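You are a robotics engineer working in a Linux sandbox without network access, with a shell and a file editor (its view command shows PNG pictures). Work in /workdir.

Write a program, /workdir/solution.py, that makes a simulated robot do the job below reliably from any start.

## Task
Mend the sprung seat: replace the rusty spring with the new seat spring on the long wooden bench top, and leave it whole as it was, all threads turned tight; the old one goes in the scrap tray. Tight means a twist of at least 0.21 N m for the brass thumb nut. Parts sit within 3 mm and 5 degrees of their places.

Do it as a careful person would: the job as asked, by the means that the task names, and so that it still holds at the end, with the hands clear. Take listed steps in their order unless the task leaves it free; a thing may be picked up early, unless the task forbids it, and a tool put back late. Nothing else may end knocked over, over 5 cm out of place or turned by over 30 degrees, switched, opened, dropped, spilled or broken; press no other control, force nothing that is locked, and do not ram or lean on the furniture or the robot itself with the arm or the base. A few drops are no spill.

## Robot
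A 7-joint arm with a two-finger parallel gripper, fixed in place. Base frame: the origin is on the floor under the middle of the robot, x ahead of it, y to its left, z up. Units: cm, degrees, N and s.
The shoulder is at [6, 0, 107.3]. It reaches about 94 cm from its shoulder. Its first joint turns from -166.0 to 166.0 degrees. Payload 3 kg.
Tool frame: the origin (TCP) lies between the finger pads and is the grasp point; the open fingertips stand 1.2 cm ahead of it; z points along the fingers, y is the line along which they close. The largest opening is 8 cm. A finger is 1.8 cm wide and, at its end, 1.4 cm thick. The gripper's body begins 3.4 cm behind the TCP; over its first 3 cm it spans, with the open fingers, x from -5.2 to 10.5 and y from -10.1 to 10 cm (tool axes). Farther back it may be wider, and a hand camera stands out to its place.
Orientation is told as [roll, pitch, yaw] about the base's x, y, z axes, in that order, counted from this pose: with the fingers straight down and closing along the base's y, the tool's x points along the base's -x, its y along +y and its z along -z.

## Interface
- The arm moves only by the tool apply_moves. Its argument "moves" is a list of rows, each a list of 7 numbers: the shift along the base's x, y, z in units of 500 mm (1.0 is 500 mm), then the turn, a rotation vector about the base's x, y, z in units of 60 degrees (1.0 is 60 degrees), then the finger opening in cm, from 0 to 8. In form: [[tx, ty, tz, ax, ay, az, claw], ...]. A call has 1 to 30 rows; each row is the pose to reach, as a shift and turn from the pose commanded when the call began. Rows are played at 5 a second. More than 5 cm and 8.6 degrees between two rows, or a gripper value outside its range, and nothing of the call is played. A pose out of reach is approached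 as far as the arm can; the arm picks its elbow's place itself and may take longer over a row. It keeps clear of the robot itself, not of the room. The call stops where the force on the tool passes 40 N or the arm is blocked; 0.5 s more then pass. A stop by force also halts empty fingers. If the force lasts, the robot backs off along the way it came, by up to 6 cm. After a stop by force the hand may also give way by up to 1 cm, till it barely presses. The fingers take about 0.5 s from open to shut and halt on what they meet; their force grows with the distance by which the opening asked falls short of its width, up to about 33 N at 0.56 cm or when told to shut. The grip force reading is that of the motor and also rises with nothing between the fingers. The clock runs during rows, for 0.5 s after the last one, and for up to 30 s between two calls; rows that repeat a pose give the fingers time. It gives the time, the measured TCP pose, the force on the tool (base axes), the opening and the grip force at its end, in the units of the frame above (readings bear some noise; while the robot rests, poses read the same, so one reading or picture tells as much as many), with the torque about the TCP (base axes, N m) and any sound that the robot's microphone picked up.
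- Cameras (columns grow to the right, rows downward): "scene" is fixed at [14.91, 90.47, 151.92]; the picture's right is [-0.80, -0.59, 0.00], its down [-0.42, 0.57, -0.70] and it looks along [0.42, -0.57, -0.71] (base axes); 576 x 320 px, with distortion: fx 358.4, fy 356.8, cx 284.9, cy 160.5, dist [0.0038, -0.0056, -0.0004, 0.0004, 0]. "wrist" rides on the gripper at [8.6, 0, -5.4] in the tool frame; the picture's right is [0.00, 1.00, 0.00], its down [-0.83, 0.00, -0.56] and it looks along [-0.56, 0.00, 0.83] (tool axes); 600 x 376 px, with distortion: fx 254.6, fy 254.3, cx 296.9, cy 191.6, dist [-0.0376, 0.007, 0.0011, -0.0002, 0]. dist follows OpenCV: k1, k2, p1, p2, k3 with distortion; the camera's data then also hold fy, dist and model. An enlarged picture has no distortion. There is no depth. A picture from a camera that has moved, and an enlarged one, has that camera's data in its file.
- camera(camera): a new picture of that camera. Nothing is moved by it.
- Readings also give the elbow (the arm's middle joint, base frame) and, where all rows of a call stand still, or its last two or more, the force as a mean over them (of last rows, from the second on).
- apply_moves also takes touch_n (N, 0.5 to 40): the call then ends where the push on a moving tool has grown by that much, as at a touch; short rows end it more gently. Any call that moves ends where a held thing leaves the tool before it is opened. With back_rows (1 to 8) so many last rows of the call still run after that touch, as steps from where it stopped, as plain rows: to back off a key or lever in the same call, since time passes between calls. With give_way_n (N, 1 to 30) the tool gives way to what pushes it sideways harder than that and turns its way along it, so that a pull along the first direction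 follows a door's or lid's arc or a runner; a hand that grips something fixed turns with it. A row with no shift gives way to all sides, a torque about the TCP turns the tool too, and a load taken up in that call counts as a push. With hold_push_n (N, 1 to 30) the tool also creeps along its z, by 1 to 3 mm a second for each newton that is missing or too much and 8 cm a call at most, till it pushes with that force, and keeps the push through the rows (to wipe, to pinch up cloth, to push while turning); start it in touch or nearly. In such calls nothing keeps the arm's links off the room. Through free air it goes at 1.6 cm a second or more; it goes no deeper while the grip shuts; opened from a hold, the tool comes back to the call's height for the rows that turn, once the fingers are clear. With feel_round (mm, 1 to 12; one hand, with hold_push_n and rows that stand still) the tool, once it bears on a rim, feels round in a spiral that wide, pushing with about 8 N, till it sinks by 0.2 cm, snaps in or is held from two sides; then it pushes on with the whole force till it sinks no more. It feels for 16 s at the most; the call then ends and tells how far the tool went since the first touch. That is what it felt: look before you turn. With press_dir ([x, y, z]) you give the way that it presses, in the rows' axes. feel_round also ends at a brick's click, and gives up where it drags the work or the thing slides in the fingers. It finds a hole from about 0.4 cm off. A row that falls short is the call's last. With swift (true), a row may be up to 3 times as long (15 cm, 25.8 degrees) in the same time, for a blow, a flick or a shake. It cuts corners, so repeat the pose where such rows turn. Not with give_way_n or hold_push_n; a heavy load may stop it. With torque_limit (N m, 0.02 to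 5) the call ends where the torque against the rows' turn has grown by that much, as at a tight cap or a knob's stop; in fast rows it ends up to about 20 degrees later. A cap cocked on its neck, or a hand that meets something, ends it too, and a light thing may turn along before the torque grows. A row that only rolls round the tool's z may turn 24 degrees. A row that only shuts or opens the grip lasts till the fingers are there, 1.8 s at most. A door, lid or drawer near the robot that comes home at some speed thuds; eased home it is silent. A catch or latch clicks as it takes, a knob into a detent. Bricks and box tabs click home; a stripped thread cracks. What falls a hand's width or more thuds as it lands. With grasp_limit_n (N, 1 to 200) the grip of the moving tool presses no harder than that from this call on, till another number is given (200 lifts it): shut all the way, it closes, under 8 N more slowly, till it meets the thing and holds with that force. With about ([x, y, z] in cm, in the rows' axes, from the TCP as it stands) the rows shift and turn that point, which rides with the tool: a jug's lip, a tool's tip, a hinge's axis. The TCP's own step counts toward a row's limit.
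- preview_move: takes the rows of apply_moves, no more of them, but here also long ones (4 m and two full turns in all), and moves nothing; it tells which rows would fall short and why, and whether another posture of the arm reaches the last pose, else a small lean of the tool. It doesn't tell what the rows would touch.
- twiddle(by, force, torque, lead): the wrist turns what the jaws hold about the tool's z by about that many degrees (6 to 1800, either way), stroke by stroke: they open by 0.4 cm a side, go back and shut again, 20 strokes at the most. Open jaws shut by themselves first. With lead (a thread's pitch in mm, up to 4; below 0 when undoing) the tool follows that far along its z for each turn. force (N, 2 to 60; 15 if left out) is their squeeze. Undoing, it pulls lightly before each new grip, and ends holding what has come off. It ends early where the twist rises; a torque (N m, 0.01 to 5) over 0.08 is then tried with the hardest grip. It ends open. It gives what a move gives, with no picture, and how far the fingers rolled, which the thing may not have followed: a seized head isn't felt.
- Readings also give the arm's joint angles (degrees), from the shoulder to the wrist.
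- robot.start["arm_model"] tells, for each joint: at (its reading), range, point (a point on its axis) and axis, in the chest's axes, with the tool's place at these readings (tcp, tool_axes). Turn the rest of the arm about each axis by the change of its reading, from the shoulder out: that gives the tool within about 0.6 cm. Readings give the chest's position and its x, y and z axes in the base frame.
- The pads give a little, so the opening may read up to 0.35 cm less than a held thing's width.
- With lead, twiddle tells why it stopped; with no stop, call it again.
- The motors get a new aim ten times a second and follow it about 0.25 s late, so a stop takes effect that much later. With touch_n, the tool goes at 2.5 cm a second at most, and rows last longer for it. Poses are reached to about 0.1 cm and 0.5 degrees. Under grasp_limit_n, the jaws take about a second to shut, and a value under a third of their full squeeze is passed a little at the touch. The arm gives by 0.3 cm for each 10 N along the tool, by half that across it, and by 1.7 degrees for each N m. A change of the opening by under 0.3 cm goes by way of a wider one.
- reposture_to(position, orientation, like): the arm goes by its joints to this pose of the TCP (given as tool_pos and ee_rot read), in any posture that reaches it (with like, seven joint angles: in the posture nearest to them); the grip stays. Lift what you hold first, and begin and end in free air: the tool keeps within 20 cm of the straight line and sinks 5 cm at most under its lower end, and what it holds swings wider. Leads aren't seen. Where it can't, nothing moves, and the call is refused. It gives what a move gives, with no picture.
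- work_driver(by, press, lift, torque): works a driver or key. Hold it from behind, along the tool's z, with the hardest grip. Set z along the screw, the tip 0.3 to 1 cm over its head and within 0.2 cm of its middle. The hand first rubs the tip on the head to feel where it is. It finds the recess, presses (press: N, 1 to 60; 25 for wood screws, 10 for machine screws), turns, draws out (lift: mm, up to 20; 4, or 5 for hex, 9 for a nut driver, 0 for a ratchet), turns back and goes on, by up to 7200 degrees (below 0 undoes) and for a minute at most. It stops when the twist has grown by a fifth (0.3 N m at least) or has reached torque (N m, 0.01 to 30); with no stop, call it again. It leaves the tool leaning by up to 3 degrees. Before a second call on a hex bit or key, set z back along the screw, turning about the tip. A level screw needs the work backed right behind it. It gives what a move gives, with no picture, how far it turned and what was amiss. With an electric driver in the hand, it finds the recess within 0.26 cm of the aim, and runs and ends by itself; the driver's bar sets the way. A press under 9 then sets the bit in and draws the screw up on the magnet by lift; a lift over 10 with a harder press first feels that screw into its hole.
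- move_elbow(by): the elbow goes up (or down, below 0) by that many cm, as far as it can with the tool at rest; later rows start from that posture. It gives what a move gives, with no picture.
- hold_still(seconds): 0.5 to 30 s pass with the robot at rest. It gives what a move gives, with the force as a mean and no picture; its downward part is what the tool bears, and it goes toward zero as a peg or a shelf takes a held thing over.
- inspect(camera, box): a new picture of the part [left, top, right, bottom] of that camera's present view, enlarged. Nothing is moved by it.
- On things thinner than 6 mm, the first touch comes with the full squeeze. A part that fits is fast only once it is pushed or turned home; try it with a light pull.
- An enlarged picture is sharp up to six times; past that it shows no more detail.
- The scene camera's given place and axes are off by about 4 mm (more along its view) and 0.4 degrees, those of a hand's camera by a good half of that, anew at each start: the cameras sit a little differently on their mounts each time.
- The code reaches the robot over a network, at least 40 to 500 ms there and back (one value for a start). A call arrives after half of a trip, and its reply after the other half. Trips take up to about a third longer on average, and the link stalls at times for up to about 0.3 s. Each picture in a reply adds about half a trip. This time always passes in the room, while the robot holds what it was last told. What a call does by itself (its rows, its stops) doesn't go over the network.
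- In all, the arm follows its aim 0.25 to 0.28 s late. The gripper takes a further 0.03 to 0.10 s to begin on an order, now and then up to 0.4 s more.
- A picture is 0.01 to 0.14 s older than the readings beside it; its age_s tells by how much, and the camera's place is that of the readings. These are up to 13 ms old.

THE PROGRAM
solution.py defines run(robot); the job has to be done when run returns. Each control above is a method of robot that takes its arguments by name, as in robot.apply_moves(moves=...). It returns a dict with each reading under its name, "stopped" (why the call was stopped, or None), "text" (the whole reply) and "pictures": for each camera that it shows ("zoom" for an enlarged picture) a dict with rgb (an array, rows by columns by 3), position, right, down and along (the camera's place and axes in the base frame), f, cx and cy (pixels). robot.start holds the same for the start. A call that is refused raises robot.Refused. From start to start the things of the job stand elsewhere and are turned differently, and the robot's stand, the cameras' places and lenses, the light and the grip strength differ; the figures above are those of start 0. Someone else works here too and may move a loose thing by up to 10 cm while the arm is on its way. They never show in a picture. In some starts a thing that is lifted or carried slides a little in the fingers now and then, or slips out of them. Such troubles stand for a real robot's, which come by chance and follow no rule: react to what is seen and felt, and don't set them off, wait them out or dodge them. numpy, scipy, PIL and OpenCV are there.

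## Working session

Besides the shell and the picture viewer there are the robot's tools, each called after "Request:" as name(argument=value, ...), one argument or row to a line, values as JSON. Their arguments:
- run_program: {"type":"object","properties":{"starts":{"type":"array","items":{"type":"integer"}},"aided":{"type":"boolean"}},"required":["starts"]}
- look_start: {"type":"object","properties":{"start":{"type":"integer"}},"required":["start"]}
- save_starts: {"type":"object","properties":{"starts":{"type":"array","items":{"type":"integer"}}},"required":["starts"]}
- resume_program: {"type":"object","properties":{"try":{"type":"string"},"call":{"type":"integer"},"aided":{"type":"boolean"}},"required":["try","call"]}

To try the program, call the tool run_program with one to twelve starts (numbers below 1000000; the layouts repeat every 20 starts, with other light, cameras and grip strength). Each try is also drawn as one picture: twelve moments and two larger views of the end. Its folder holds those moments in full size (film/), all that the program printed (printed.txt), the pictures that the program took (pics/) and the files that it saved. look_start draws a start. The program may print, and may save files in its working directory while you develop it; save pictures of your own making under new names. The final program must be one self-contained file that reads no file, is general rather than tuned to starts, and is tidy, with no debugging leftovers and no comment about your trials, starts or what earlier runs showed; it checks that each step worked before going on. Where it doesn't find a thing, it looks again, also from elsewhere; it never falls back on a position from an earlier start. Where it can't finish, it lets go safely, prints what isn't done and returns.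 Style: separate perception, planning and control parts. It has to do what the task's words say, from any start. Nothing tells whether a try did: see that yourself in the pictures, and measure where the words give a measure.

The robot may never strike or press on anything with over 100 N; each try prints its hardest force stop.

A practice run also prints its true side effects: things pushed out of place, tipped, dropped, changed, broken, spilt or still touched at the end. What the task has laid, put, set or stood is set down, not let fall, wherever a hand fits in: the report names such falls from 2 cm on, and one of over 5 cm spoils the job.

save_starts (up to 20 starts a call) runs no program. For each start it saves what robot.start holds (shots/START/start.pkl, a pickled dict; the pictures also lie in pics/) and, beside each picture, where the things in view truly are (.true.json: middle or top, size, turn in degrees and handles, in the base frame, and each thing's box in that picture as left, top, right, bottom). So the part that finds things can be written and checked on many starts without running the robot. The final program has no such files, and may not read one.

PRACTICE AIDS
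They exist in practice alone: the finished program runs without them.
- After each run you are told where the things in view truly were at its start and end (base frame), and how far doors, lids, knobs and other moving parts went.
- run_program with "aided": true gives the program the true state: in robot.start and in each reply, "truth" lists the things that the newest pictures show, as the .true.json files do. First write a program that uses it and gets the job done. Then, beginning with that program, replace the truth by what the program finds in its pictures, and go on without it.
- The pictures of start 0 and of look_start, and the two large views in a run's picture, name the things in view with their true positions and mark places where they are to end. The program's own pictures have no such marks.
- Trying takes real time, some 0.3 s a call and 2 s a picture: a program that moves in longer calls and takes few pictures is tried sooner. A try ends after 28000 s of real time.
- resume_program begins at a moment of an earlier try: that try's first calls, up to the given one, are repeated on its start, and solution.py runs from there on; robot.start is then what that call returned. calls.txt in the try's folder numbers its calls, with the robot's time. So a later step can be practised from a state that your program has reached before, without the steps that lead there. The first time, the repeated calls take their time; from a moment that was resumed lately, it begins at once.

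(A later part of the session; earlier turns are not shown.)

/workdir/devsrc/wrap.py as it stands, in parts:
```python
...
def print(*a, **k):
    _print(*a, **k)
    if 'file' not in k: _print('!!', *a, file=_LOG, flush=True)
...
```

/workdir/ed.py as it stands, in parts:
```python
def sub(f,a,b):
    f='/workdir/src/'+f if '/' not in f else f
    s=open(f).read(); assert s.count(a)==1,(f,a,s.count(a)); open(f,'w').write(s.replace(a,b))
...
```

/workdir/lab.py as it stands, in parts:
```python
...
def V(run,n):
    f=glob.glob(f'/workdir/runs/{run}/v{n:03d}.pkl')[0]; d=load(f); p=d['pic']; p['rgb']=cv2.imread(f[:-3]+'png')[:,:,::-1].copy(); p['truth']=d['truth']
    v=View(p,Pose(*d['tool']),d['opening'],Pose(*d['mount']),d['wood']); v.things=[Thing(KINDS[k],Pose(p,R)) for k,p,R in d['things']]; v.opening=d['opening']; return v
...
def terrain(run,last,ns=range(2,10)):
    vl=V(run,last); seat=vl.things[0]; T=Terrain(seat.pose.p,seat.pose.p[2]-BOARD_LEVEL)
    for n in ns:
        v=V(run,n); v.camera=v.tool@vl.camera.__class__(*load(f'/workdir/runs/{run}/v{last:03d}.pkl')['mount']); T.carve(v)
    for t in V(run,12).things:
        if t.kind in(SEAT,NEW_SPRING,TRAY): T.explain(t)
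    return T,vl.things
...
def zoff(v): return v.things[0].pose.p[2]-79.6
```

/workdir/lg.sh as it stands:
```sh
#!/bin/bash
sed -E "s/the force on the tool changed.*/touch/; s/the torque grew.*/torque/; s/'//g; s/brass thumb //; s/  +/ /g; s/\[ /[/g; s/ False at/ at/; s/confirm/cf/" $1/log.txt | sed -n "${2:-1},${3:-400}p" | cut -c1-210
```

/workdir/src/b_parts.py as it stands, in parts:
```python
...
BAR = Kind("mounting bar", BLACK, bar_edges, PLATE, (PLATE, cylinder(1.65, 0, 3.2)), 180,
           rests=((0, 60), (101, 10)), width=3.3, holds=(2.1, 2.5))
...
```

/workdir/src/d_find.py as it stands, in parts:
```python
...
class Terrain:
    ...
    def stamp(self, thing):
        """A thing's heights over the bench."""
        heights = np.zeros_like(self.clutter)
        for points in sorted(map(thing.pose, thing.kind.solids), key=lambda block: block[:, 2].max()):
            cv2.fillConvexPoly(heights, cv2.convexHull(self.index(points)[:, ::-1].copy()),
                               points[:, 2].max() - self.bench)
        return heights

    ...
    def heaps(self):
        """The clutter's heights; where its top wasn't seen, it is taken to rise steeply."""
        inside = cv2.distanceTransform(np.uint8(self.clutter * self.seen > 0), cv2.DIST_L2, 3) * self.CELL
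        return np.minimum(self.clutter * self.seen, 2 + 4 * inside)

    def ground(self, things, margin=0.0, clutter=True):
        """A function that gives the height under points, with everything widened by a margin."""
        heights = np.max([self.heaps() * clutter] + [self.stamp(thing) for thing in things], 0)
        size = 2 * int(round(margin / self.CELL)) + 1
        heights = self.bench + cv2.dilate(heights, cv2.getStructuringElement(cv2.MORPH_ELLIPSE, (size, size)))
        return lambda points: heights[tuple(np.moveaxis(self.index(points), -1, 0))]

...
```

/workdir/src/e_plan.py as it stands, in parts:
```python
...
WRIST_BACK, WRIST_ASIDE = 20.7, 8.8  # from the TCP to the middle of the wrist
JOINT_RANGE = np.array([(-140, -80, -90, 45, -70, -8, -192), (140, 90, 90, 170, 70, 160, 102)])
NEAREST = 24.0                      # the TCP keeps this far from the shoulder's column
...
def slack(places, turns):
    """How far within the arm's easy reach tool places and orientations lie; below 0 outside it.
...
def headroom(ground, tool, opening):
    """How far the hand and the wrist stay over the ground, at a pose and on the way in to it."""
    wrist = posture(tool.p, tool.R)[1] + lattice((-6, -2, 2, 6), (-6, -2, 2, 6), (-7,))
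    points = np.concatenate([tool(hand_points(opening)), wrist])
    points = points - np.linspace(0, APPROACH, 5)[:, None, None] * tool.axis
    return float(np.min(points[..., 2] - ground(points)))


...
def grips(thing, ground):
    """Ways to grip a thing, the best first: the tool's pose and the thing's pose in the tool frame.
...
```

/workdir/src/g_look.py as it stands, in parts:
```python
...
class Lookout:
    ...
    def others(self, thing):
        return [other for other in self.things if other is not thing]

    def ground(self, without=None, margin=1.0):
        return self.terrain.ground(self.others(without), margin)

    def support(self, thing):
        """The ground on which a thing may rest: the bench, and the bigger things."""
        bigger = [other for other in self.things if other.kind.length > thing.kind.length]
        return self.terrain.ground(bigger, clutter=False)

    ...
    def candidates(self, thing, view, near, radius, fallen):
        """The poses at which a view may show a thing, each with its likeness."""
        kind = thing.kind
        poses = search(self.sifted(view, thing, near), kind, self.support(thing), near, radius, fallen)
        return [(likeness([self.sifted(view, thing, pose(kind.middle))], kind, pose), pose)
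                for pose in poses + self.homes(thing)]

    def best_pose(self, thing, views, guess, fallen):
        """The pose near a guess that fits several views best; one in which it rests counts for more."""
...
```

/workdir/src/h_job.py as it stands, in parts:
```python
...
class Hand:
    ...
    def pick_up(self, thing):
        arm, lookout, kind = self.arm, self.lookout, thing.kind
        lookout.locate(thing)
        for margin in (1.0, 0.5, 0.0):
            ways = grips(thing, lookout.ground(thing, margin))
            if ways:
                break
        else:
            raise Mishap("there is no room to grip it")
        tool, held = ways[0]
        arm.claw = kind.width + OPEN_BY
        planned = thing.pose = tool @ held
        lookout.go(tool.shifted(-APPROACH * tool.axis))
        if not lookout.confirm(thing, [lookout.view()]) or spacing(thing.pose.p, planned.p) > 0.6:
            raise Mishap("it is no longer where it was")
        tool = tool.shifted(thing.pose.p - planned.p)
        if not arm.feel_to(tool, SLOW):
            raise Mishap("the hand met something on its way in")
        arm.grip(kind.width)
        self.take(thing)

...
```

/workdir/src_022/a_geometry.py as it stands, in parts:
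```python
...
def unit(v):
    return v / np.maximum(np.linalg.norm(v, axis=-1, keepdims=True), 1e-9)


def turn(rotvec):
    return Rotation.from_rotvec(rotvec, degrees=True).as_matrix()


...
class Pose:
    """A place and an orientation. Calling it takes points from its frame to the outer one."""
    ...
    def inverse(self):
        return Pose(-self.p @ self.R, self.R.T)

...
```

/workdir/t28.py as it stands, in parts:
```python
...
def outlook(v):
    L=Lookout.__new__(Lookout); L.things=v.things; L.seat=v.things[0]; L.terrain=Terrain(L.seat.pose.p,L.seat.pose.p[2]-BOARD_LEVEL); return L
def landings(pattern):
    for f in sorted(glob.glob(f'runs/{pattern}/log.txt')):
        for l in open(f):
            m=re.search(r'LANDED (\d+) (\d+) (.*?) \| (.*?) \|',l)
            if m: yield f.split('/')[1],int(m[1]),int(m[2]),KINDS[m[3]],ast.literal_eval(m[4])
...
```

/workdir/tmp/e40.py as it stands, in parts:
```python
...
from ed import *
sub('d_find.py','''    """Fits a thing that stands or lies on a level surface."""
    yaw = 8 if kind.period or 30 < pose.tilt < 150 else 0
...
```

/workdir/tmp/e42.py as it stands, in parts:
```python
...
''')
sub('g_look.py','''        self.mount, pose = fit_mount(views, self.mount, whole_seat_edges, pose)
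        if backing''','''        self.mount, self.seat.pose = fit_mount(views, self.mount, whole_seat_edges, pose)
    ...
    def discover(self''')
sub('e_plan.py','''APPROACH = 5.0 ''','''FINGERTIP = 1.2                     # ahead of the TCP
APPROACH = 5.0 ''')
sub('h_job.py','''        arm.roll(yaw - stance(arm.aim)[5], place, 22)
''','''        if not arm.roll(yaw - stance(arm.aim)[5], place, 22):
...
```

Request:
run_program(
  starts=[106,109,100,103,117,110],
  aided=true,
)

```text
start 106: the program ran to its end; ended at 78 s after 38 calls; force stops 0; side effects: none; picture: runs/031_start106/film.png
truly, at the start (base frame, cm): sprung seat middle [61.1, 10.9, 80.4], turned -94.0 degrees; seat spring middle [61.6, 19.4, 82.1], turned -94.0 degrees; seat spring middle [62.2, 34.8, 76.5], turned 56.0 degrees; seat spring middle [60.5, 2.5, 82.1], turned -94.0 degrees; mounting bar middle [61.1, 10.9, 86.2], turned -94.0 degrees; brass thumb nut middle [61.6, 19.4, 86.0], turned -94.0 degrees; brass thumb nut middle [60.5, 2.5, 86.0], turned -94.0 degrees; rusty spring middle [61.1, 10.9, 82.1], turned -94.0 degrees; scrap tray top [51.7, -23.8, 74.4], turned -120.0 degrees; tension spring middle [44.7, 11.5, 74.9], turned -103.0 degrees
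truly, at the end (base frame, cm): sprung seat middle [61.1, 10.9, 80.4], turned -94.0 degrees; scrap tray top [51.7, -23.8, 74.4], turned -120.0 degrees; scrap tray middle [51.7, -23.8, 75.2], turned -120.0 degrees; large bobbin middle [57.7, -48.5, 76.1], turned -90.0 degrees; tension nut middle [63.5, -48.5, 75.6], turned -90.0 degrees; parts block middle [64.7, -51.8, 74.8], turned -90.0 degrees; bobbin case middle [57.7, -55.3, 76.2], turned -90.0 degrees; bay cover plate middle [70.9, -49.3, 75.5], turned -90.0 degrees; tension spring middle [44.7, 11.5, 74.9], turned -103.0 degrees; reel collar middle [71.3, -56.0, 75.4], turned -90.0 degrees

start 109: the program ran to its end; ended at 83 s after 36 calls; force stops 0; side effects: none; picture: runs/031_start109/film.png
truly, at the start (base frame, cm): sprung seat middle [60.1, 3.6, 80.4], turned -87.0 degrees; seat spring middle [59.6, 12.1, 82.1], turned -87.0 degrees; seat spring middle [65.8, 26.2, 76.5], turned -147.0 degrees; seat spring middle [60.5, -4.9, 82.1], turned -87.0 degrees; mounting bar middle [60.1, 3.6, 86.2], turned -87.0 degrees; brass thumb nut middle [59.6, 12.1, 86.0], turned -87.0 degrees; brass thumb nut middle [60.5, -4.9, 86.0], turned -87.0 degrees; rusty spring middle [60.1, 3.6, 82.1], turned -87.0 degrees; scrap tray top [60.6, -26.3, 74.4], turned -94.0 degrees; tension spring middle [39.7, 11.5, 74.9], turned -103.0 degrees
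truly, at the end (base frame, cm): sprung seat middle [60.1, 3.6, 80.4], turned -87.0 degrees; seat spring middle [59.6, 12.1, 82.1], turned -87.0 degrees; seat spring middle [65.8, 26.2, 76.5], turned -147.0 degrees; seat spring middle [60.5, -4.9, 82.1], turned -87.0 degrees; mounting bar middle [60.1, 3.6, 86.2], turned -87.0 degrees; brass thumb nut middle [59.6, 12.1, 86.0], turned -87.0 degrees; brass thumb nut middle [60.5, -4.9, 86.0], turned -87.0 degrees; rusty spring middle [60.1, 3.6, 82.1], turned -87.0 degrees; scrap tray top [60.6, -26.3, 74.4], turned -94.0 degrees; scrap tray middle [60.6, -26.3, 75.2], turned -94.0 degrees; tension nut middle [58.5, -48.5, 75.6], turned -90.0 degrees; large bobbin middle [52.7, -48.5, 76.1], turned -90.0 degrees; bay cover plate middle [65.9, -49.3, 75.5], turned -90.0 degrees; parts block middle [59.7, -51.8, 74.8], turned -90.0 degrees; bobbin case middle [52.7, -55.3, 76.2], turned -90.0 degrees; reel collar middle [66.3, -56.0, 75.4], turned -90.0 degrees

start 100: the program ran to its end; ended at 77 s after 37 calls; force stops 0; side effects: none; picture: runs/031_start100/film.png
truly, at the start (base frame, cm): sprung seat middle [67.6, 40.2, 80.4], turned -96.0 degrees; seat spring middle [68.4, 48.6, 82.1], turned -96.0 degrees; seat spring middle [48.7, 66.4, 76.5], turned 142.0 degrees; seat spring middle [66.7, 31.7, 82.1], turned -96.0 degrees; mounting bar middle [67.6, 40.2, 86.2], turned -96.0 degrees; brass thumb nut middle [68.4, 48.6, 86.0], turned -96.0 degrees; brass thumb nut middle [66.7, 31.7, 86.0], turned -96.0 degrees; rusty spring middle [67.6, 40.2, 82.1], turned -96.0 degrees; scrap tray top [57.7, 11.7, 74.4], turned -57.0 degrees; tension spring middle [44.7, 46.5, 74.9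], turned -103.0 degrees
truly, at the end (base frame, cm): sprung seat middle [67.6, 40.2, 80.4], turned -96.0 degrees; seat spring middle [68.4, 48.6, 82.1], turned -96.0 degrees; seat spring middle [48.7, 66.4, 76.5], turned 142.0 degrees; seat spring middle [66.7, 31.7, 82.1], turned -96.0 degrees; mounting bar middle [67.6, 40.2, 86.2], turned -96.0 degrees; brass thumb nut middle [68.4, 48.6, 86.0], turned -96.0 degrees; brass thumb nut middle [66.7, 31.7, 86.0], turned -96.0 degrees; rusty spring middle [67.6, 40.2, 82.1], turned -96.0 degrees; scrap tray top [57.7, 11.7, 74.4], turned -57.0 degrees; scrap tray middle [57.7, 11.7, 75.2], turned -57.0 degrees; large bobbin middle [57.7, -13.5, 76.1], turned -90.0 degrees; tension nut middle [63.5, -13.5, 75.6], turned -90.0 degrees; bay cover plate middle [70.9, -14.3, 75.5], turned -90.0 degrees; parts block middle [64.7, -16.8, 74.8], turned -90.0 degrees; reel collar middle [71.3, -21.0, 75.4], turned -90.0 degrees; tension spring middle [44.7, 46.5, 74.9], turned -103.0 degrees

start 103: the program ran to its end; ended at 74 s after 37 calls; force stops 0; side effects: none; picture: runs/031_start103/film.png
truly, at the start (base frame, cm): sprung seat middle [59.5, 15.5, 80.4], turned -93.0 degrees; seat spring middle [59.9, 24.0, 82.1], turned -93.0 degrees; seat spring middle [50.6, 39.5, 76.5], turned 180.0 degrees; seat spring middle [59.1, 7.1, 82.1], turned -93.0 degrees; mounting bar middle [59.5, 15.5, 86.2], turned -93.0 degrees; brass thumb nut middle [59.9, 24.0, 86.0], turned -93.0 degrees; brass thumb nut middle [59.1, 7.1, 86.0], turned -93.0 degrees; rusty spring middle [59.5, 15.5, 82.1], turned -93.0 degrees; scrap tray top [55.3, -11.8, 74.4], turned -122.0 degrees; tension spring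 middle [39.7, 21.5, 74.9], turned -103.0 degrees; scrap tray middle [55.3, -11.8, 75.2], turned -122.0 degrees
truly, at the end (base frame, cm): sprung seat middle [59.5, 15.5, 80.4], turned -93.0 degrees; seat spring middle [59.9, 24.0, 82.1], turned -93.0 degrees; seat spring middle [50.6, 39.5, 76.5], turned 180.0 degrees; seat spring middle [59.1, 7.1, 82.1], turned -93.0 degrees; mounting bar middle [59.5, 15.5, 86.2], turned -93.0 degrees; brass thumb nut middle [59.1, 7.1, 86.0], turned -93.0 degrees; rusty spring middle [59.5, 15.5, 82.1], turned -93.0 degrees; scrap tray top [55.3, -11.8, 74.4], turned -122.0 degrees; scrap tray middle [55.3, -11.8, 75.2], turned -122.0 degrees; large bobbin middle [52.7, -38.5, 76.1], turned -90.0 degrees; tension nut middle [58.5, -38.5, 75.6], turned -90.0 degrees; bay cover plate middle [65.9, -39.3, 75.5], turned -90.0 degrees; parts block middle [59.7, -41.8, 74.8], turned -90.0 degrees; bobbin case middle [52.7, -45.3, 76.2], turned -90.0 degrees; reel collar middle [66.3, -46.0, 75.4], turned -90.0 degrees

start 117: the program ran to its end; ended at 75 s after 39 calls; force stops 0; side effects: none; picture: runs/031_start117/film.png
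truly, at the start (base frame, cm): sprung seat middle [64.3, 39.1, 80.4], turned -102.0 degrees; seat spring middle [66.1, 47.4, 82.1], turned -102.0 degrees; seat spring middle [65.1, 65.1, 76.5], turned -145.0 degrees; seat spring middle [62.6, 30.8, 82.1], turned -102.0 degrees; mounting bar middle [64.3, 39.1, 86.2], turned -102.0 degrees; brass thumb nut middle [66.1, 47.4, 86.0], turned -102.0 degrees; brass thumb nut middle [62.6, 30.8, 86.0], turned -102.0 degrees; rusty spring middle [64.3, 39.1, 82.1], turned -102.0 degrees; scrap tray top [51.0, 11.1, 74.4], turned -79.0 degrees; scrap tray middle [51.0, 11.1, 75.2], turned -79.0 degrees; tension spring middle [44.7, 46.5, 74.9], turned -103.0 degrees
truly, at the end (base frame, cm): sprung seat middle [64.3, 39.1, 80.4], turned -102.0 degrees; seat spring middle [66.1, 47.4, 82.1], turned -102.0 degrees; seat spring middle [65.1, 65.1, 76.5], turned -145.0 degrees; seat spring middle [62.6, 30.8, 82.1], turned -102.0 degrees; mounting bar middle [64.3, 39.1, 86.2], turned -102.0 degrees; brass thumb nut middle [66.1, 47.4, 86.0], turned -102.0 degrees; brass thumb nut middle [62.6, 30.8, 86.0], turned -102.0 degrees; rusty spring middle [64.3, 39.1, 82.1], turned -102.0 degrees; scrap tray top [51.0, 11.1, 74.4], turned -79.0 degrees; scrap tray middle [51.0, 11.1, 75.2], turned -79.0 degrees; large bobbin middle [57.7, -13.5, 76.1], turned -90.0 degrees; tension nut middle [63.5, -13.5, 75.6], turned -90.0 degrees; bobbin case middle [57.7, -20.3, 76.2], turned -90.0 degrees; parts block middle [64.7, -16.8, 74.8], turned -90.0 degrees; bay cover plate middle [70.9, -14.3, 75.5], turned -90.0 degrees; tension spring middle [44.7, 46.5, 74.9], turned -103.0 degrees

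start 110: the program ran to its end; ended at 76 s after 37 calls; force stops 0; side effects: none; picture: runs/031_start110/film.png
truly, at the start (base frame, cm): sprung seat middle [57.5, 44.6, 80.4], turned -95.0 degrees; seat spring middle [58.2, 53.1, 82.1], turned -95.0 degrees; seat spring middle [53.1, 69.8, 76.5], turned 59.0 degrees; seat spring middle [56.7, 36.1, 82.1], turned -95.0 degrees; mounting bar middle [57.5, 44.6, 86.2], turned -95.0 degrees; brass thumb nut middle [58.2, 53.1, 86.0], turned -95.0 degrees; brass thumb nut middle [56.7, 36.1, 86.0], turned -95.0 degrees; rusty spring middle [57.5, 44.6, 82.1], turned -95.0 degrees; scrap tray top [62.8, 15.6, 74.4], turned -101.0 degrees
truly, at the end (base frame, cm): sprung seat middle [57.5, 44.6, 80.4], turned -95.0 degrees; seat spring middle [58.2, 53.1, 82.1], turned -95.0 degrees; seat spring middle [53.1, 69.8, 76.5], turned 59.0 degrees; seat spring middle [56.7, 36.1, 82.1], turned -95.0 degrees; mounting bar middle [57.5, 44.6, 86.2], turned -95.0 degrees; brass thumb nut middle [58.2, 53.1, 86.0], turned -95.0 degrees; brass thumb nut middle [56.7, 36.1, 86.0], turned -95.0 degrees; rusty spring middle [57.5, 44.6, 82.1], turned -95.0 degrees; scrap tray top [62.8, 15.6, 74.4], turned -101.0 degrees; scrap tray middle [62.8, 15.6, 75.2], turned -101.0 degrees; tension nut middle [58.5, -8.5, 75.6], turned -90.0 degrees; large bobbin middle [52.7, -8.5, 76.1], turned -90.0 degrees; bay cover plate middle [65.9, -9.3, 75.5], turned -90.0 degrees; parts block middle [59.7, -11.8, 74.8], turned -90.0 degrees; bobbin case middle [52.7, -15.3, 76.2], turned -90.0 degrees; reel collar middle [66.3, -16.0, 75.4], turned -90.0 degrees
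```

```bash
cd /workdir && for d in runs/031_*; do ./lg.sh $d | grep -v "==\|end\|elbow" | cut -c1-130; done
```

```text
 35.2 move {touch_n: 6.0} [68.43, 48.66, 86.33] [0.1, -0.1, -5.7] F [-0.7, -0.5, 0.1] T -0.05 op 5.01 row 10: touch
 36.6 move {touch_n: 6.0} [68.44, 48.66, 86.33] [0.0, -0.1, -5.6] F [0.3, -1.2, 0.1] T -0.01 op 4.99 row 4: touch
 38.2 felt 79.63 seen 79.73
 60.1 v12 cf new seat spring True 0.65 at[48.73 66.32 76.53] tilt0/0 err[0.03 -0.08 0.03]
 76.8 v15 cf scrap tray True 0.79 at[57.62 11.74 74.43] tilt0/None err[-0.08 0.04 0.03] dyaw0.1
 76.8 survey seat [67.55 40.17 79.63] -95.7
 31.9 move {touch_n: 6.0} [59.98, 24.02, 86.32] [0.0, -0.1, -3.2] F [-0.8, -0.9, 0.3] T 0.04 op 5.01 row 9: touch
 33.2 move {touch_n: 6.0} [59.98, 24.03, 86.32] [-0.1, -0.1, -3.2] F [-0.7, -0.4, 0.7] T -0.01 op 5.0 row 3: touch
 34.9 felt 79.62 seen 79.79
 56.0 v12 cf new seat spring True 0.81 at[50.57 39.51 76.52] tilt0/0 err[-0.03 0.01 0.02]
 73.7 v15 cf scrap tray True 0.88 at[55.32 -11.86 74.42] tilt0/None err[0.02 -0.06 0.02] dyaw-0.3
 73.7 survey seat [59.47 15.55 79.62] -93.3
 32.1 move {touch_n: 6.0} [61.55, 19.43, 86.33] [0.0, -0.1, -3.4] F [0.0, -0.3, 0.9] T 0.0 op 4.99 row 7: touch
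 33.2 move {touch_n: 6.0} [61.59, 19.5, 86.34] [0.0, -0.1, -3.4] F [0.5, 0.2, 0.7] T 0.01 op 4.99 row 2: touch
 34.9 felt 79.64 seen 79.49
 59.6 v12 cf new seat spring True 0.75 at[62.17 34.84 76.54] tilt0/0 err[-0.03 0.04 0.04]
 77.3 v15 cf scrap tray True 0.83 at[51.62 -23.8 74.44] tilt0/None err[-0.08 0. 0.04] dyaw-0.0
 77.3 survey seat [61.06 10.95 79.64] -93.5
 35.3 move {touch_n: 6.0} [59.57, 12.16, 86.32] [0.0, -0.1, 3.0] F [0.4, 0.5, 0.7] T -0.01 op 5.03 row 7: touch
 36.8 move {touch_n: 6.0} [59.57, 12.14, 86.32] [0.0, -0.1, 3.0] F [0.2, -0.3, -0.8] T 0.0 op 5.03 row 3: touch
 38.8 felt 79.62 seen 79.45
 62.8 v12 cf new seat spring True 0.79 at[65.77 26.16 76.52] tilt0/0 err[-0.03 -0.04 0.02]
 82.0 v15 cf scrap tray True 0.78 at[60.6 -26.29 74.42] tilt0/None err[-0. 0.01 0.02] dyaw-0.4
 82.0 survey seat [60.05 3.6 79.62] -87.1
 32.9 move {touch_n: 6.0} [58.17, 53.11, 86.34] [-0.1, 0.0, -4.9] F [-0.1, -1.0, 0.4] T 0.02 op 4.98 row 9: touch
 34.2 move {touch_n: 6.0} [58.22, 53.07, 86.34] [-0.1, 0.0, -4.9] F [0.1, -0.6, 0.7] T -0.02 op 4.99 row 3: touch
 35.9 felt 79.64 seen 79.65
 57.6 v12 cf new seat spring True 0.81 at[53.12 69.78 76.54] tilt0/0 err[0.02 -0.02 0.04]
 76.0 v15 cf scrap tray True 0.84 at[62.75 15.56 74.44] tilt0/None err[-0.05 -0.04 0.04] dyaw-0.0
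 76.0 survey seat [57.46 44.6 79.64] -94.8
 32.0 move {touch_n: 6.0} [66.04, 47.41, 86.29] [0.0, 0.1, -11.4] F [-0.8, 0.1, 0.0] T 0.0 op 5.01 row 9: touch
 33.3 move {touch_n: 6.0} [66.03, 47.41, 86.29] [0.0, 0.1, -11.4] F [-1.1, -0.5, 0.6] T -0.04 op 5.01 row 4: touch
 34.8 felt 79.59 seen 79.57
 57.3 v12 cf new seat spring True 0.71 at[65.15 65.04 76.49] tilt0/0 err[0.05 -0.06 -0.01]
 75.2 v15 cf scrap tray True 0.82 at[50.94 11.1 74.39] tilt0/None err[-0.06 0. -0.01] dyaw0.1
 75.2 survey seat [64.34 39.11 79.59] -101.6
```

```bash
cd /workdir && ./lg.sh runs/029_start112 | sed -n '/== fit the new/,/== put the bar/p' | grep -v "touch$" | cut -c1-170; ./lg.sh runs/029_start117 | sed -n '/== fit the new/,/== put the bar/p' | grep -v "touch$" | cut -c1-170
```

```text
 386.8 == fit the new spring
 392.9 v48 cf new seat spring True 0.87 at[66.3 53.9 76.53] tilt0/0 err[-0.1 -0.1 0.03]
 397.1 v49 cf new seat spring True 0.88 at[66.37 53.93 76.53] tilt0/0 err[-0.03 -0.07 0.03]
 401.9 v50 take new seat spring held [0.44 -0. 4.24] op 3.54 stance [2. -6. 20.] free [-0.23 0.03 0.15] 0.0 0.8 at[66.36 53.98 76.53] tilt0/0 err[-0.04 -0.02 0.03]
 404.2 v51 grip [0.19 -0.04 -0.09] 0.0 0.79 at[66.49 54. 78.27] tilt0/0 err[-0.01 -0. -0.03]
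 407.4 move {touch_n: 4.0} [66.72, 51.53, 83.96] [0.0, -6.2, 18.8] F [0.0, -0.3, 0.2] T 0.03 op 0.0 row 4: the held thing left the tool; the commanded pose is 
!! fit the new spring: it slipped out of the fingers
 428.1 v55 cf new seat spring True 0.81 at[67.06 52.86 76.53] tilt0/0 err[-0.04 -0.04 0.03]
 439.5 v57 cf new seat spring True 0.83 at[66.98 52.85 76.53] tilt0/0 err[-0.12 -0.05 0.03]
 443.7 v58 cf new seat spring True 0.87 at[66.98 52.87 76.53] tilt0/0 err[-0.12 -0.03 0.03]
 448.5 v59 take new seat spring held [0.41 0.02 4.26] op 3.57 stance [2. -6. 20.] free [-0.24 0.04 0.17] 0.0 0.73 at[67.01 52.88 76.53] tilt0/0 err[-0.09 -0.02 0.03]
!! fit the new spring: it slipped out of the fingers
 469.3 v63 cf new seat spring True 0.74 at[63.03 50.73 75.88] tilt90/90 err[0.03 0.03 -0.02]
 481.1 v65 cf new seat spring True 0.79 at[63.06 50.75 75.88] tilt90/90 err[0.06 0.05 -0.02]
 487.2 v66 cf new seat spring True 0.67 at[63.01 50.7 75.88] tilt90/90 err[0.01 0. -0.02]
 493.0 v67 take new seat spring held [3.48 0.03 0.35] op 3.62 stance [-7. -4. 28.] free [0.04 -0.02 -0.08] 1.0 0.73 at[63.01 50.76 75.88] tilt90/90 err[0.01 0.06 0.08]
!! fit the new spring: it cant be put on from this grip
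 493.0 park [37. 59. 76.] tilt 90 stance [-0. -0. -2.]
 503.1 move {touch_n: 12.0} [63.78, 51.23, 79.66] [-8.3, 0.0, 28.4] F [-0.1, -0.1, 0.6] T 0.02 op 0.02 row 9: the held thing left the tool; the commanded pose is 
 523.0 v71 cf new seat spring True 0.71 at[63.28 50.74 75.84] tilt90/90 err[-0.02 -0.06 -0.06]
 534.1 v73 cf new seat spring True 0.75 at[63.32 50.8 75.84] tilt90/90 err[0.02 0. -0.06]
 540.0 v74 cf new seat spring True 0.74 at[63.28 50.76 75.84] tilt90/90 err[-0.02 -0.04 -0.06]
 544.8 v75 take new seat spring held [3.52 0.04 0.39] op 3.55 stance [-8. -4. 29.] free [0.09 -0.03 -0.09] 1.0 0.78 at[63.35 50.75 75.84] tilt90/90 err[0.05 0.05 0.04]
!! fit the new spring: it cant be put on from this grip
 544.8 park [37. 58. 76.] tilt 90 stance [0. 0. -2.]
 555.8 v76 grip [-0.02 0. 0.02] -0.0 0.65 at[63.35 50.83 80.74] tilt90/90 err[0.05 0.03 0.04]
 569.6 v77 grip [-0.01 0. 0.01] -0.0 0.58 True at[39.7 57.86 77.75] tilt90/90 err[-0. 0.06 -0.05]
 575.0 v78 grip [0.02 -0. -0.02] 0.0 0.65 at[39.6 57.75 75.81] tilt90/90 err[0.1 0.05 0.01]
 575.0 lowered -0.07 off [0.08 0.02 -0.07]
 594.1 v82 cf new seat spring True 0.58 at[39.56 57.67 75.88] tilt90/90 err[0.06 -0.03 0.08]
 606.1 v84 cf new seat spring True 0.43 at[39.59 57.65 75.88] tilt90/90 err[0.09 -0.05 0.08]
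 612.8 v85 cf new seat spring True 0.51 at[39.59 57.77 75.88] tilt90/90 err[0.09 0.07 0.08]
 618.0 v86 take new seat spring held [2.59 -0.15 2.9 ] op 3.61 stance [-5. 42. -5.] free [-0.2 -0.07 0.24] 0.0 0.41 at[39.56 57.77 75.88] tilt90/90 err[0.06 0.17 0.08]
!! fit the new spring: it cant be put on from this grip
 618.0 park [39. 57. 74.] tilt 8 stance [-3. 39. 172.]
 622.2 v87 grip [-1.51 -0.01 1.35] 2.0 0.41 at[39.86 57.42 77.93] tilt91/90 err[0.26 -0.18 -1.97]
 630.1 elbow [40 62 18 65 13 83 -109]
 631.4 v88 grip [0.08 0.01 0.17] 1.0 0.38 at[37.4 57.96 79.01] tilt10/168 err[-2. 0.06 -0.19]
 636.8 v89 grip [0.02 -0.03 0. ] 0.0 0.4 at[37.34 57.99 76.64] tilt10/168 err[-2.06 0.09 -0.16]
 636.8 lowered -0.18 off [-1.55 0.44 -0.1 ]
 640.0 v90 cf new seat spring False 0.11 
 658.9 v94 cf new seat spring True 0.68 at[33.48 57.84 76.53] tilt0/180 err[-0.02 0.04 0.03]
 667.7 v96 cf new seat spring True 0.68 at[33.49 57.76 76.53] tilt0/180 err[-0.01 -0.04 0.03]
 673.4 v97 cf new seat spring True 0.73 at[33.51 57.8 76.53] tilt0/180 err[0.01 0. 0.03]
 678.2 v98 take new seat spring held [-0.15 0.02 4.24] op 3.56 stance [-0. -0. 150.] free [-0.21 -0.03 0.07] -1.0 0.69 at[33.54 57.78 76.53] tilt0/180 err[0.04 -0.02 0.03
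 680.4 v99 grip [0.08 0.01 -0.03] 0.0 0.67 at[33.47 57.75 78.08] tilt0/180 err[0.07 -0.05 -0.02]
 700.6 v100 grip [0.06 0.02 -0.05] -0.0 0.67 at[61.52 29.74 84.92] tilt0/180 err[-0.08 0.04 0.02]
 709.1 v101 grip [0.02 -0.02 0.01] 0.0 0.74 at[61.41 29.81 82.1 ] tilt0/180 err[-0.09 0.01 -0. ]
 709.1 lowered -0.04 off [-0.11 0.09 -0.03]
 715.8 v103 cf new seat spring True 0.85 at[61.44 29.73 82.13] tilt0/180 err[-0.06 -0.07 0.03]
 715.8 == put the bar back
 366.2 == fit the new spring
 371.8 v48 cf new seat spring True 0.81 at[65.1 65.01 76.47] tilt0/0 err[-0. -0.09 -0.03]
 376.0 v49 cf new seat spring True 0.65 at[65.13 65. 76.43] tilt0/0 err[0.03 -0.1 -0.07]
 380.3 v50 take new seat spring held [2.66 -0.14 3.64] op 3.63 stance [18. -31. 30.] free [0.03 0.01 -0.01] 0.0 0.32 at[65.03 64.83 76.39] tilt0/0 err[-0.07 -0.17 -0.11]
!! fit the new spring: it cant be put on from this grip
 380.3 park [64. 15. 74.] tilt 2 stance [34. 5. 98.]
 384.1 v51 grip [-0.34 0.07 0.23] -0.0 0.45 at[65.05 64.85 80.66] tilt0/0 err[-0.15 -0.25 -0.04]
 412.3 elbow [-7 36 17 112 38 41 -121]
 413.7 v52 grip [0.06 -0.01 -0.16] -3.0 0.52 at[64.41 15.15 78.37] tilt2/2 err[0.21 -0.15 0.07]
 418.0 v53 grip [0.11 0.04 -0.07] -0.0 0.43 at[64.34 15.05 76.56] tilt2/2 err[0.14 -0.25 -0.04]
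 418.0 lowered 0.02 off [0.04 -0.24 0.02]
 420.7 v54 cf new seat spring True 0.68 at[64.2 15.05 76.45] tilt0/0 err[-0. -0.15 -0.05]
 427.0 v56 cf new seat spring True 0.75 at[64.16 15.16 76.45] tilt0/0 err[-0.04 -0.04 -0.05]
 430.8 v57 cf new seat spring True 0.81 at[64.13 15.16 76.45] tilt0/0 err[-0.07 -0.04 -0.05]
 435.0 v58 take new seat spring held [0. 0.01 4.31] op 3.6 stance [-0. -0. 0.] free [0.29 0.07 -0.15] 0.0 0.59 at[64.12 15.2 76.45] tilt0/0 err[-0.08 0. -0.05]
 437.2 v59 grip [-0.35 -0.08 0.12] -1.0 0.55 at[64.09 15.18 78.99] tilt0/0 err[-0.01 -0.02 0.09]
 451.9 v60 grip [0.01 0. -0.02] -0.0 0.51 at[64.33 39.13 84.85] tilt0/0 err[-0.07 0.03 0.05]
 457.8 v61 grip [-0. -0.01 0.03] 0.0 0.72 at[64.34 39.18 82.12] tilt0/0 err[-0.06 -0.02 0.02]
 457.8 lowered 0.05 off [0.01 0.06 0.05]
 463.8 v63 cf new seat spring True 0.73 at[64.31 39.15 82.07] tilt0/0 err[-0.09 -0.05 -0.03]
 463.8 == put the bar back
```

```bash
cd /workdir && cat > t40.py <<'E'
from t28 import *
for run,a,b,k,t in landings('023_*'):
    if k is not BAR or t['tilt']<80: continue
    far=V(run,a); vs=[V(run,n) for n in range(a+1,a+4)]; L=outlook(far); c=np.array(t['centre'])+Z*zoff(far)
    L.terrain,_=terrain(run,12)
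    me=[x for x in far.things if x.kind is k][0]
    g=max(L.candidates(me,far,c,4,True),key=lambda e:e[0])[1]
    me.pose=L.best_pose(me,vs,g,True)
    print(run,L.seat.pose.inverse()(me.middle).round(1),[len(grips(me,L.ground(me,m))) for m in (1,.5,0)],len(grips(me,L.terrain.ground(L.others(me),0,False))))
    if run[-2:]=='86':
        G=L.terrain.ground(L.others(me),0,False); G2=L.ground(me,0); kind=k; pose=me.pose
        for spin in (0,180):
          closing = pose.R @ turn(Z * spin) @ X
          for lean in range(-48,49,12):
            along = turn(closing * lean) @ unit(closing * closing[2] - Z)
            tool = Pose(pose(Z * 2.5) - .6 * along, np.stack([np.cross(closing, along), closing, along], 1))
            print(spin,lean,round(headroom(G,tool,5.1),1),round(headroom(G2,tool,5.1),1),round(float(slack(tool.p,tool.R))),end=' | ')
E
python t40.py
```

```text
023_start82 [  4.8 -15.7  -3.4] [10, 10, 12] 12
023_start86 [ -3.4 -14.5  -3.4] [0, 0, 0] 16
0 -48 -11.0 -11.0 18 | 0 -36 -7.7 -7.7 18 | 0 -24 -3.7 -3.7 18 | 0 -12 -1.3 -2.0 18 | 0 0 1.0 0.2 16 | 0 12 1.0 -0.4 -13 | 0 24 0.9 -9.4 -45 | 0 36 0.8 -21.7 -68 | 0 48 0.7 -27.3 -86 | 180 -48 -2.8 -27.3 -86 | 180 -36 -0.5 -21.7 -68 | 180 -24 0.9 -9.4 -45 | 180 -12 1.0 -0.4 -13 | 180 0 1.2 0.2 16 | 180 12 0.4 -2.0 18 | 180 24 -1.8 -2.1 18 | 180 36 -3.2 -3.2 18 | 180 48 -4.7 -4.7 18 | 023_start88 [  0.9 -14.8  -3.4] [0, 20, 22] 22
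023_start89 [  3.3 -14.6  -3.4] [5, 7, 10] 10
023_start91 [  2.3 -16.1  -3.4] [10, 10, 14] 14
```

```bash
cd /workdir && cat > tmp/e43.py <<'E'
import sys; sys.path.insert(0,'/workdir')
from ed import *
sub('d_find.py','''    def ground(self, things, margin=0.0, clutter=True):
        """A function that gives the height under points, with everything widened by a margin."""
        heights = np.max([self.heaps() * clutter] + [self.stamp(thing) for thing in things], 0)
''','''    def ground(self, things, margin=0.0, overlook=0.0):
        """A function that gives the height under points: all widened by a margin, the clutter lower by overlook."""
        heights = np.max([self.heaps() - overlook] + [self.stamp(thing) for thing in things], 0)
''')
sub('g_look.py','''    def ground(self, without=None, margin=1.0):
        return self.terrain.ground(self.others(without), margin)
''','''    def ground(self, without=None, margin=1.0, overlook=0.0):
        return self.terrain.ground(self.others(without), margin, overlook)
''')
sub('g_look.py','clutter=False)','overlook=np.inf)')
sub('h_job.py','''        for margin in (1.0, 0.5, 0.0):
            ways = grips(thing, lookout.ground(thing, margin))
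''','''        for margin, overlook in ((1.0, 0), (0.5, 0), (0, 0), (0, 3)):
            ways = grips(thing, lookout.ground(thing, margin, overlook))
''')
sub('e_plan.py','-90, 45, -70,','-90, 38, -70,')
E
python tmp/e43.py; sed -i 's/L.terrain.ground(L.others(me),0,False)/L.ground(me,0,3)/g; s/if run\[-2:\]==.86./if 0/' t40.py; python t40.py; ./build.sh; cat devsrc/scen2.py >> solution.py
```

```text
023_start82 [  4.8 -15.7  -3.4] [10, 10, 12] 12
023_start86 [ -3.4 -14.5  -3.4] [0, 0, 0] 16
023_start88 [  0.9 -14.8  -3.4] [0, 20, 22] 22
023_start89 [  3.3 -14.6  -3.4] [5, 7, 10] 10
023_start91 [  2.3 -16.1  -3.4] [10, 10, 14] 14
1750 solution.py
```

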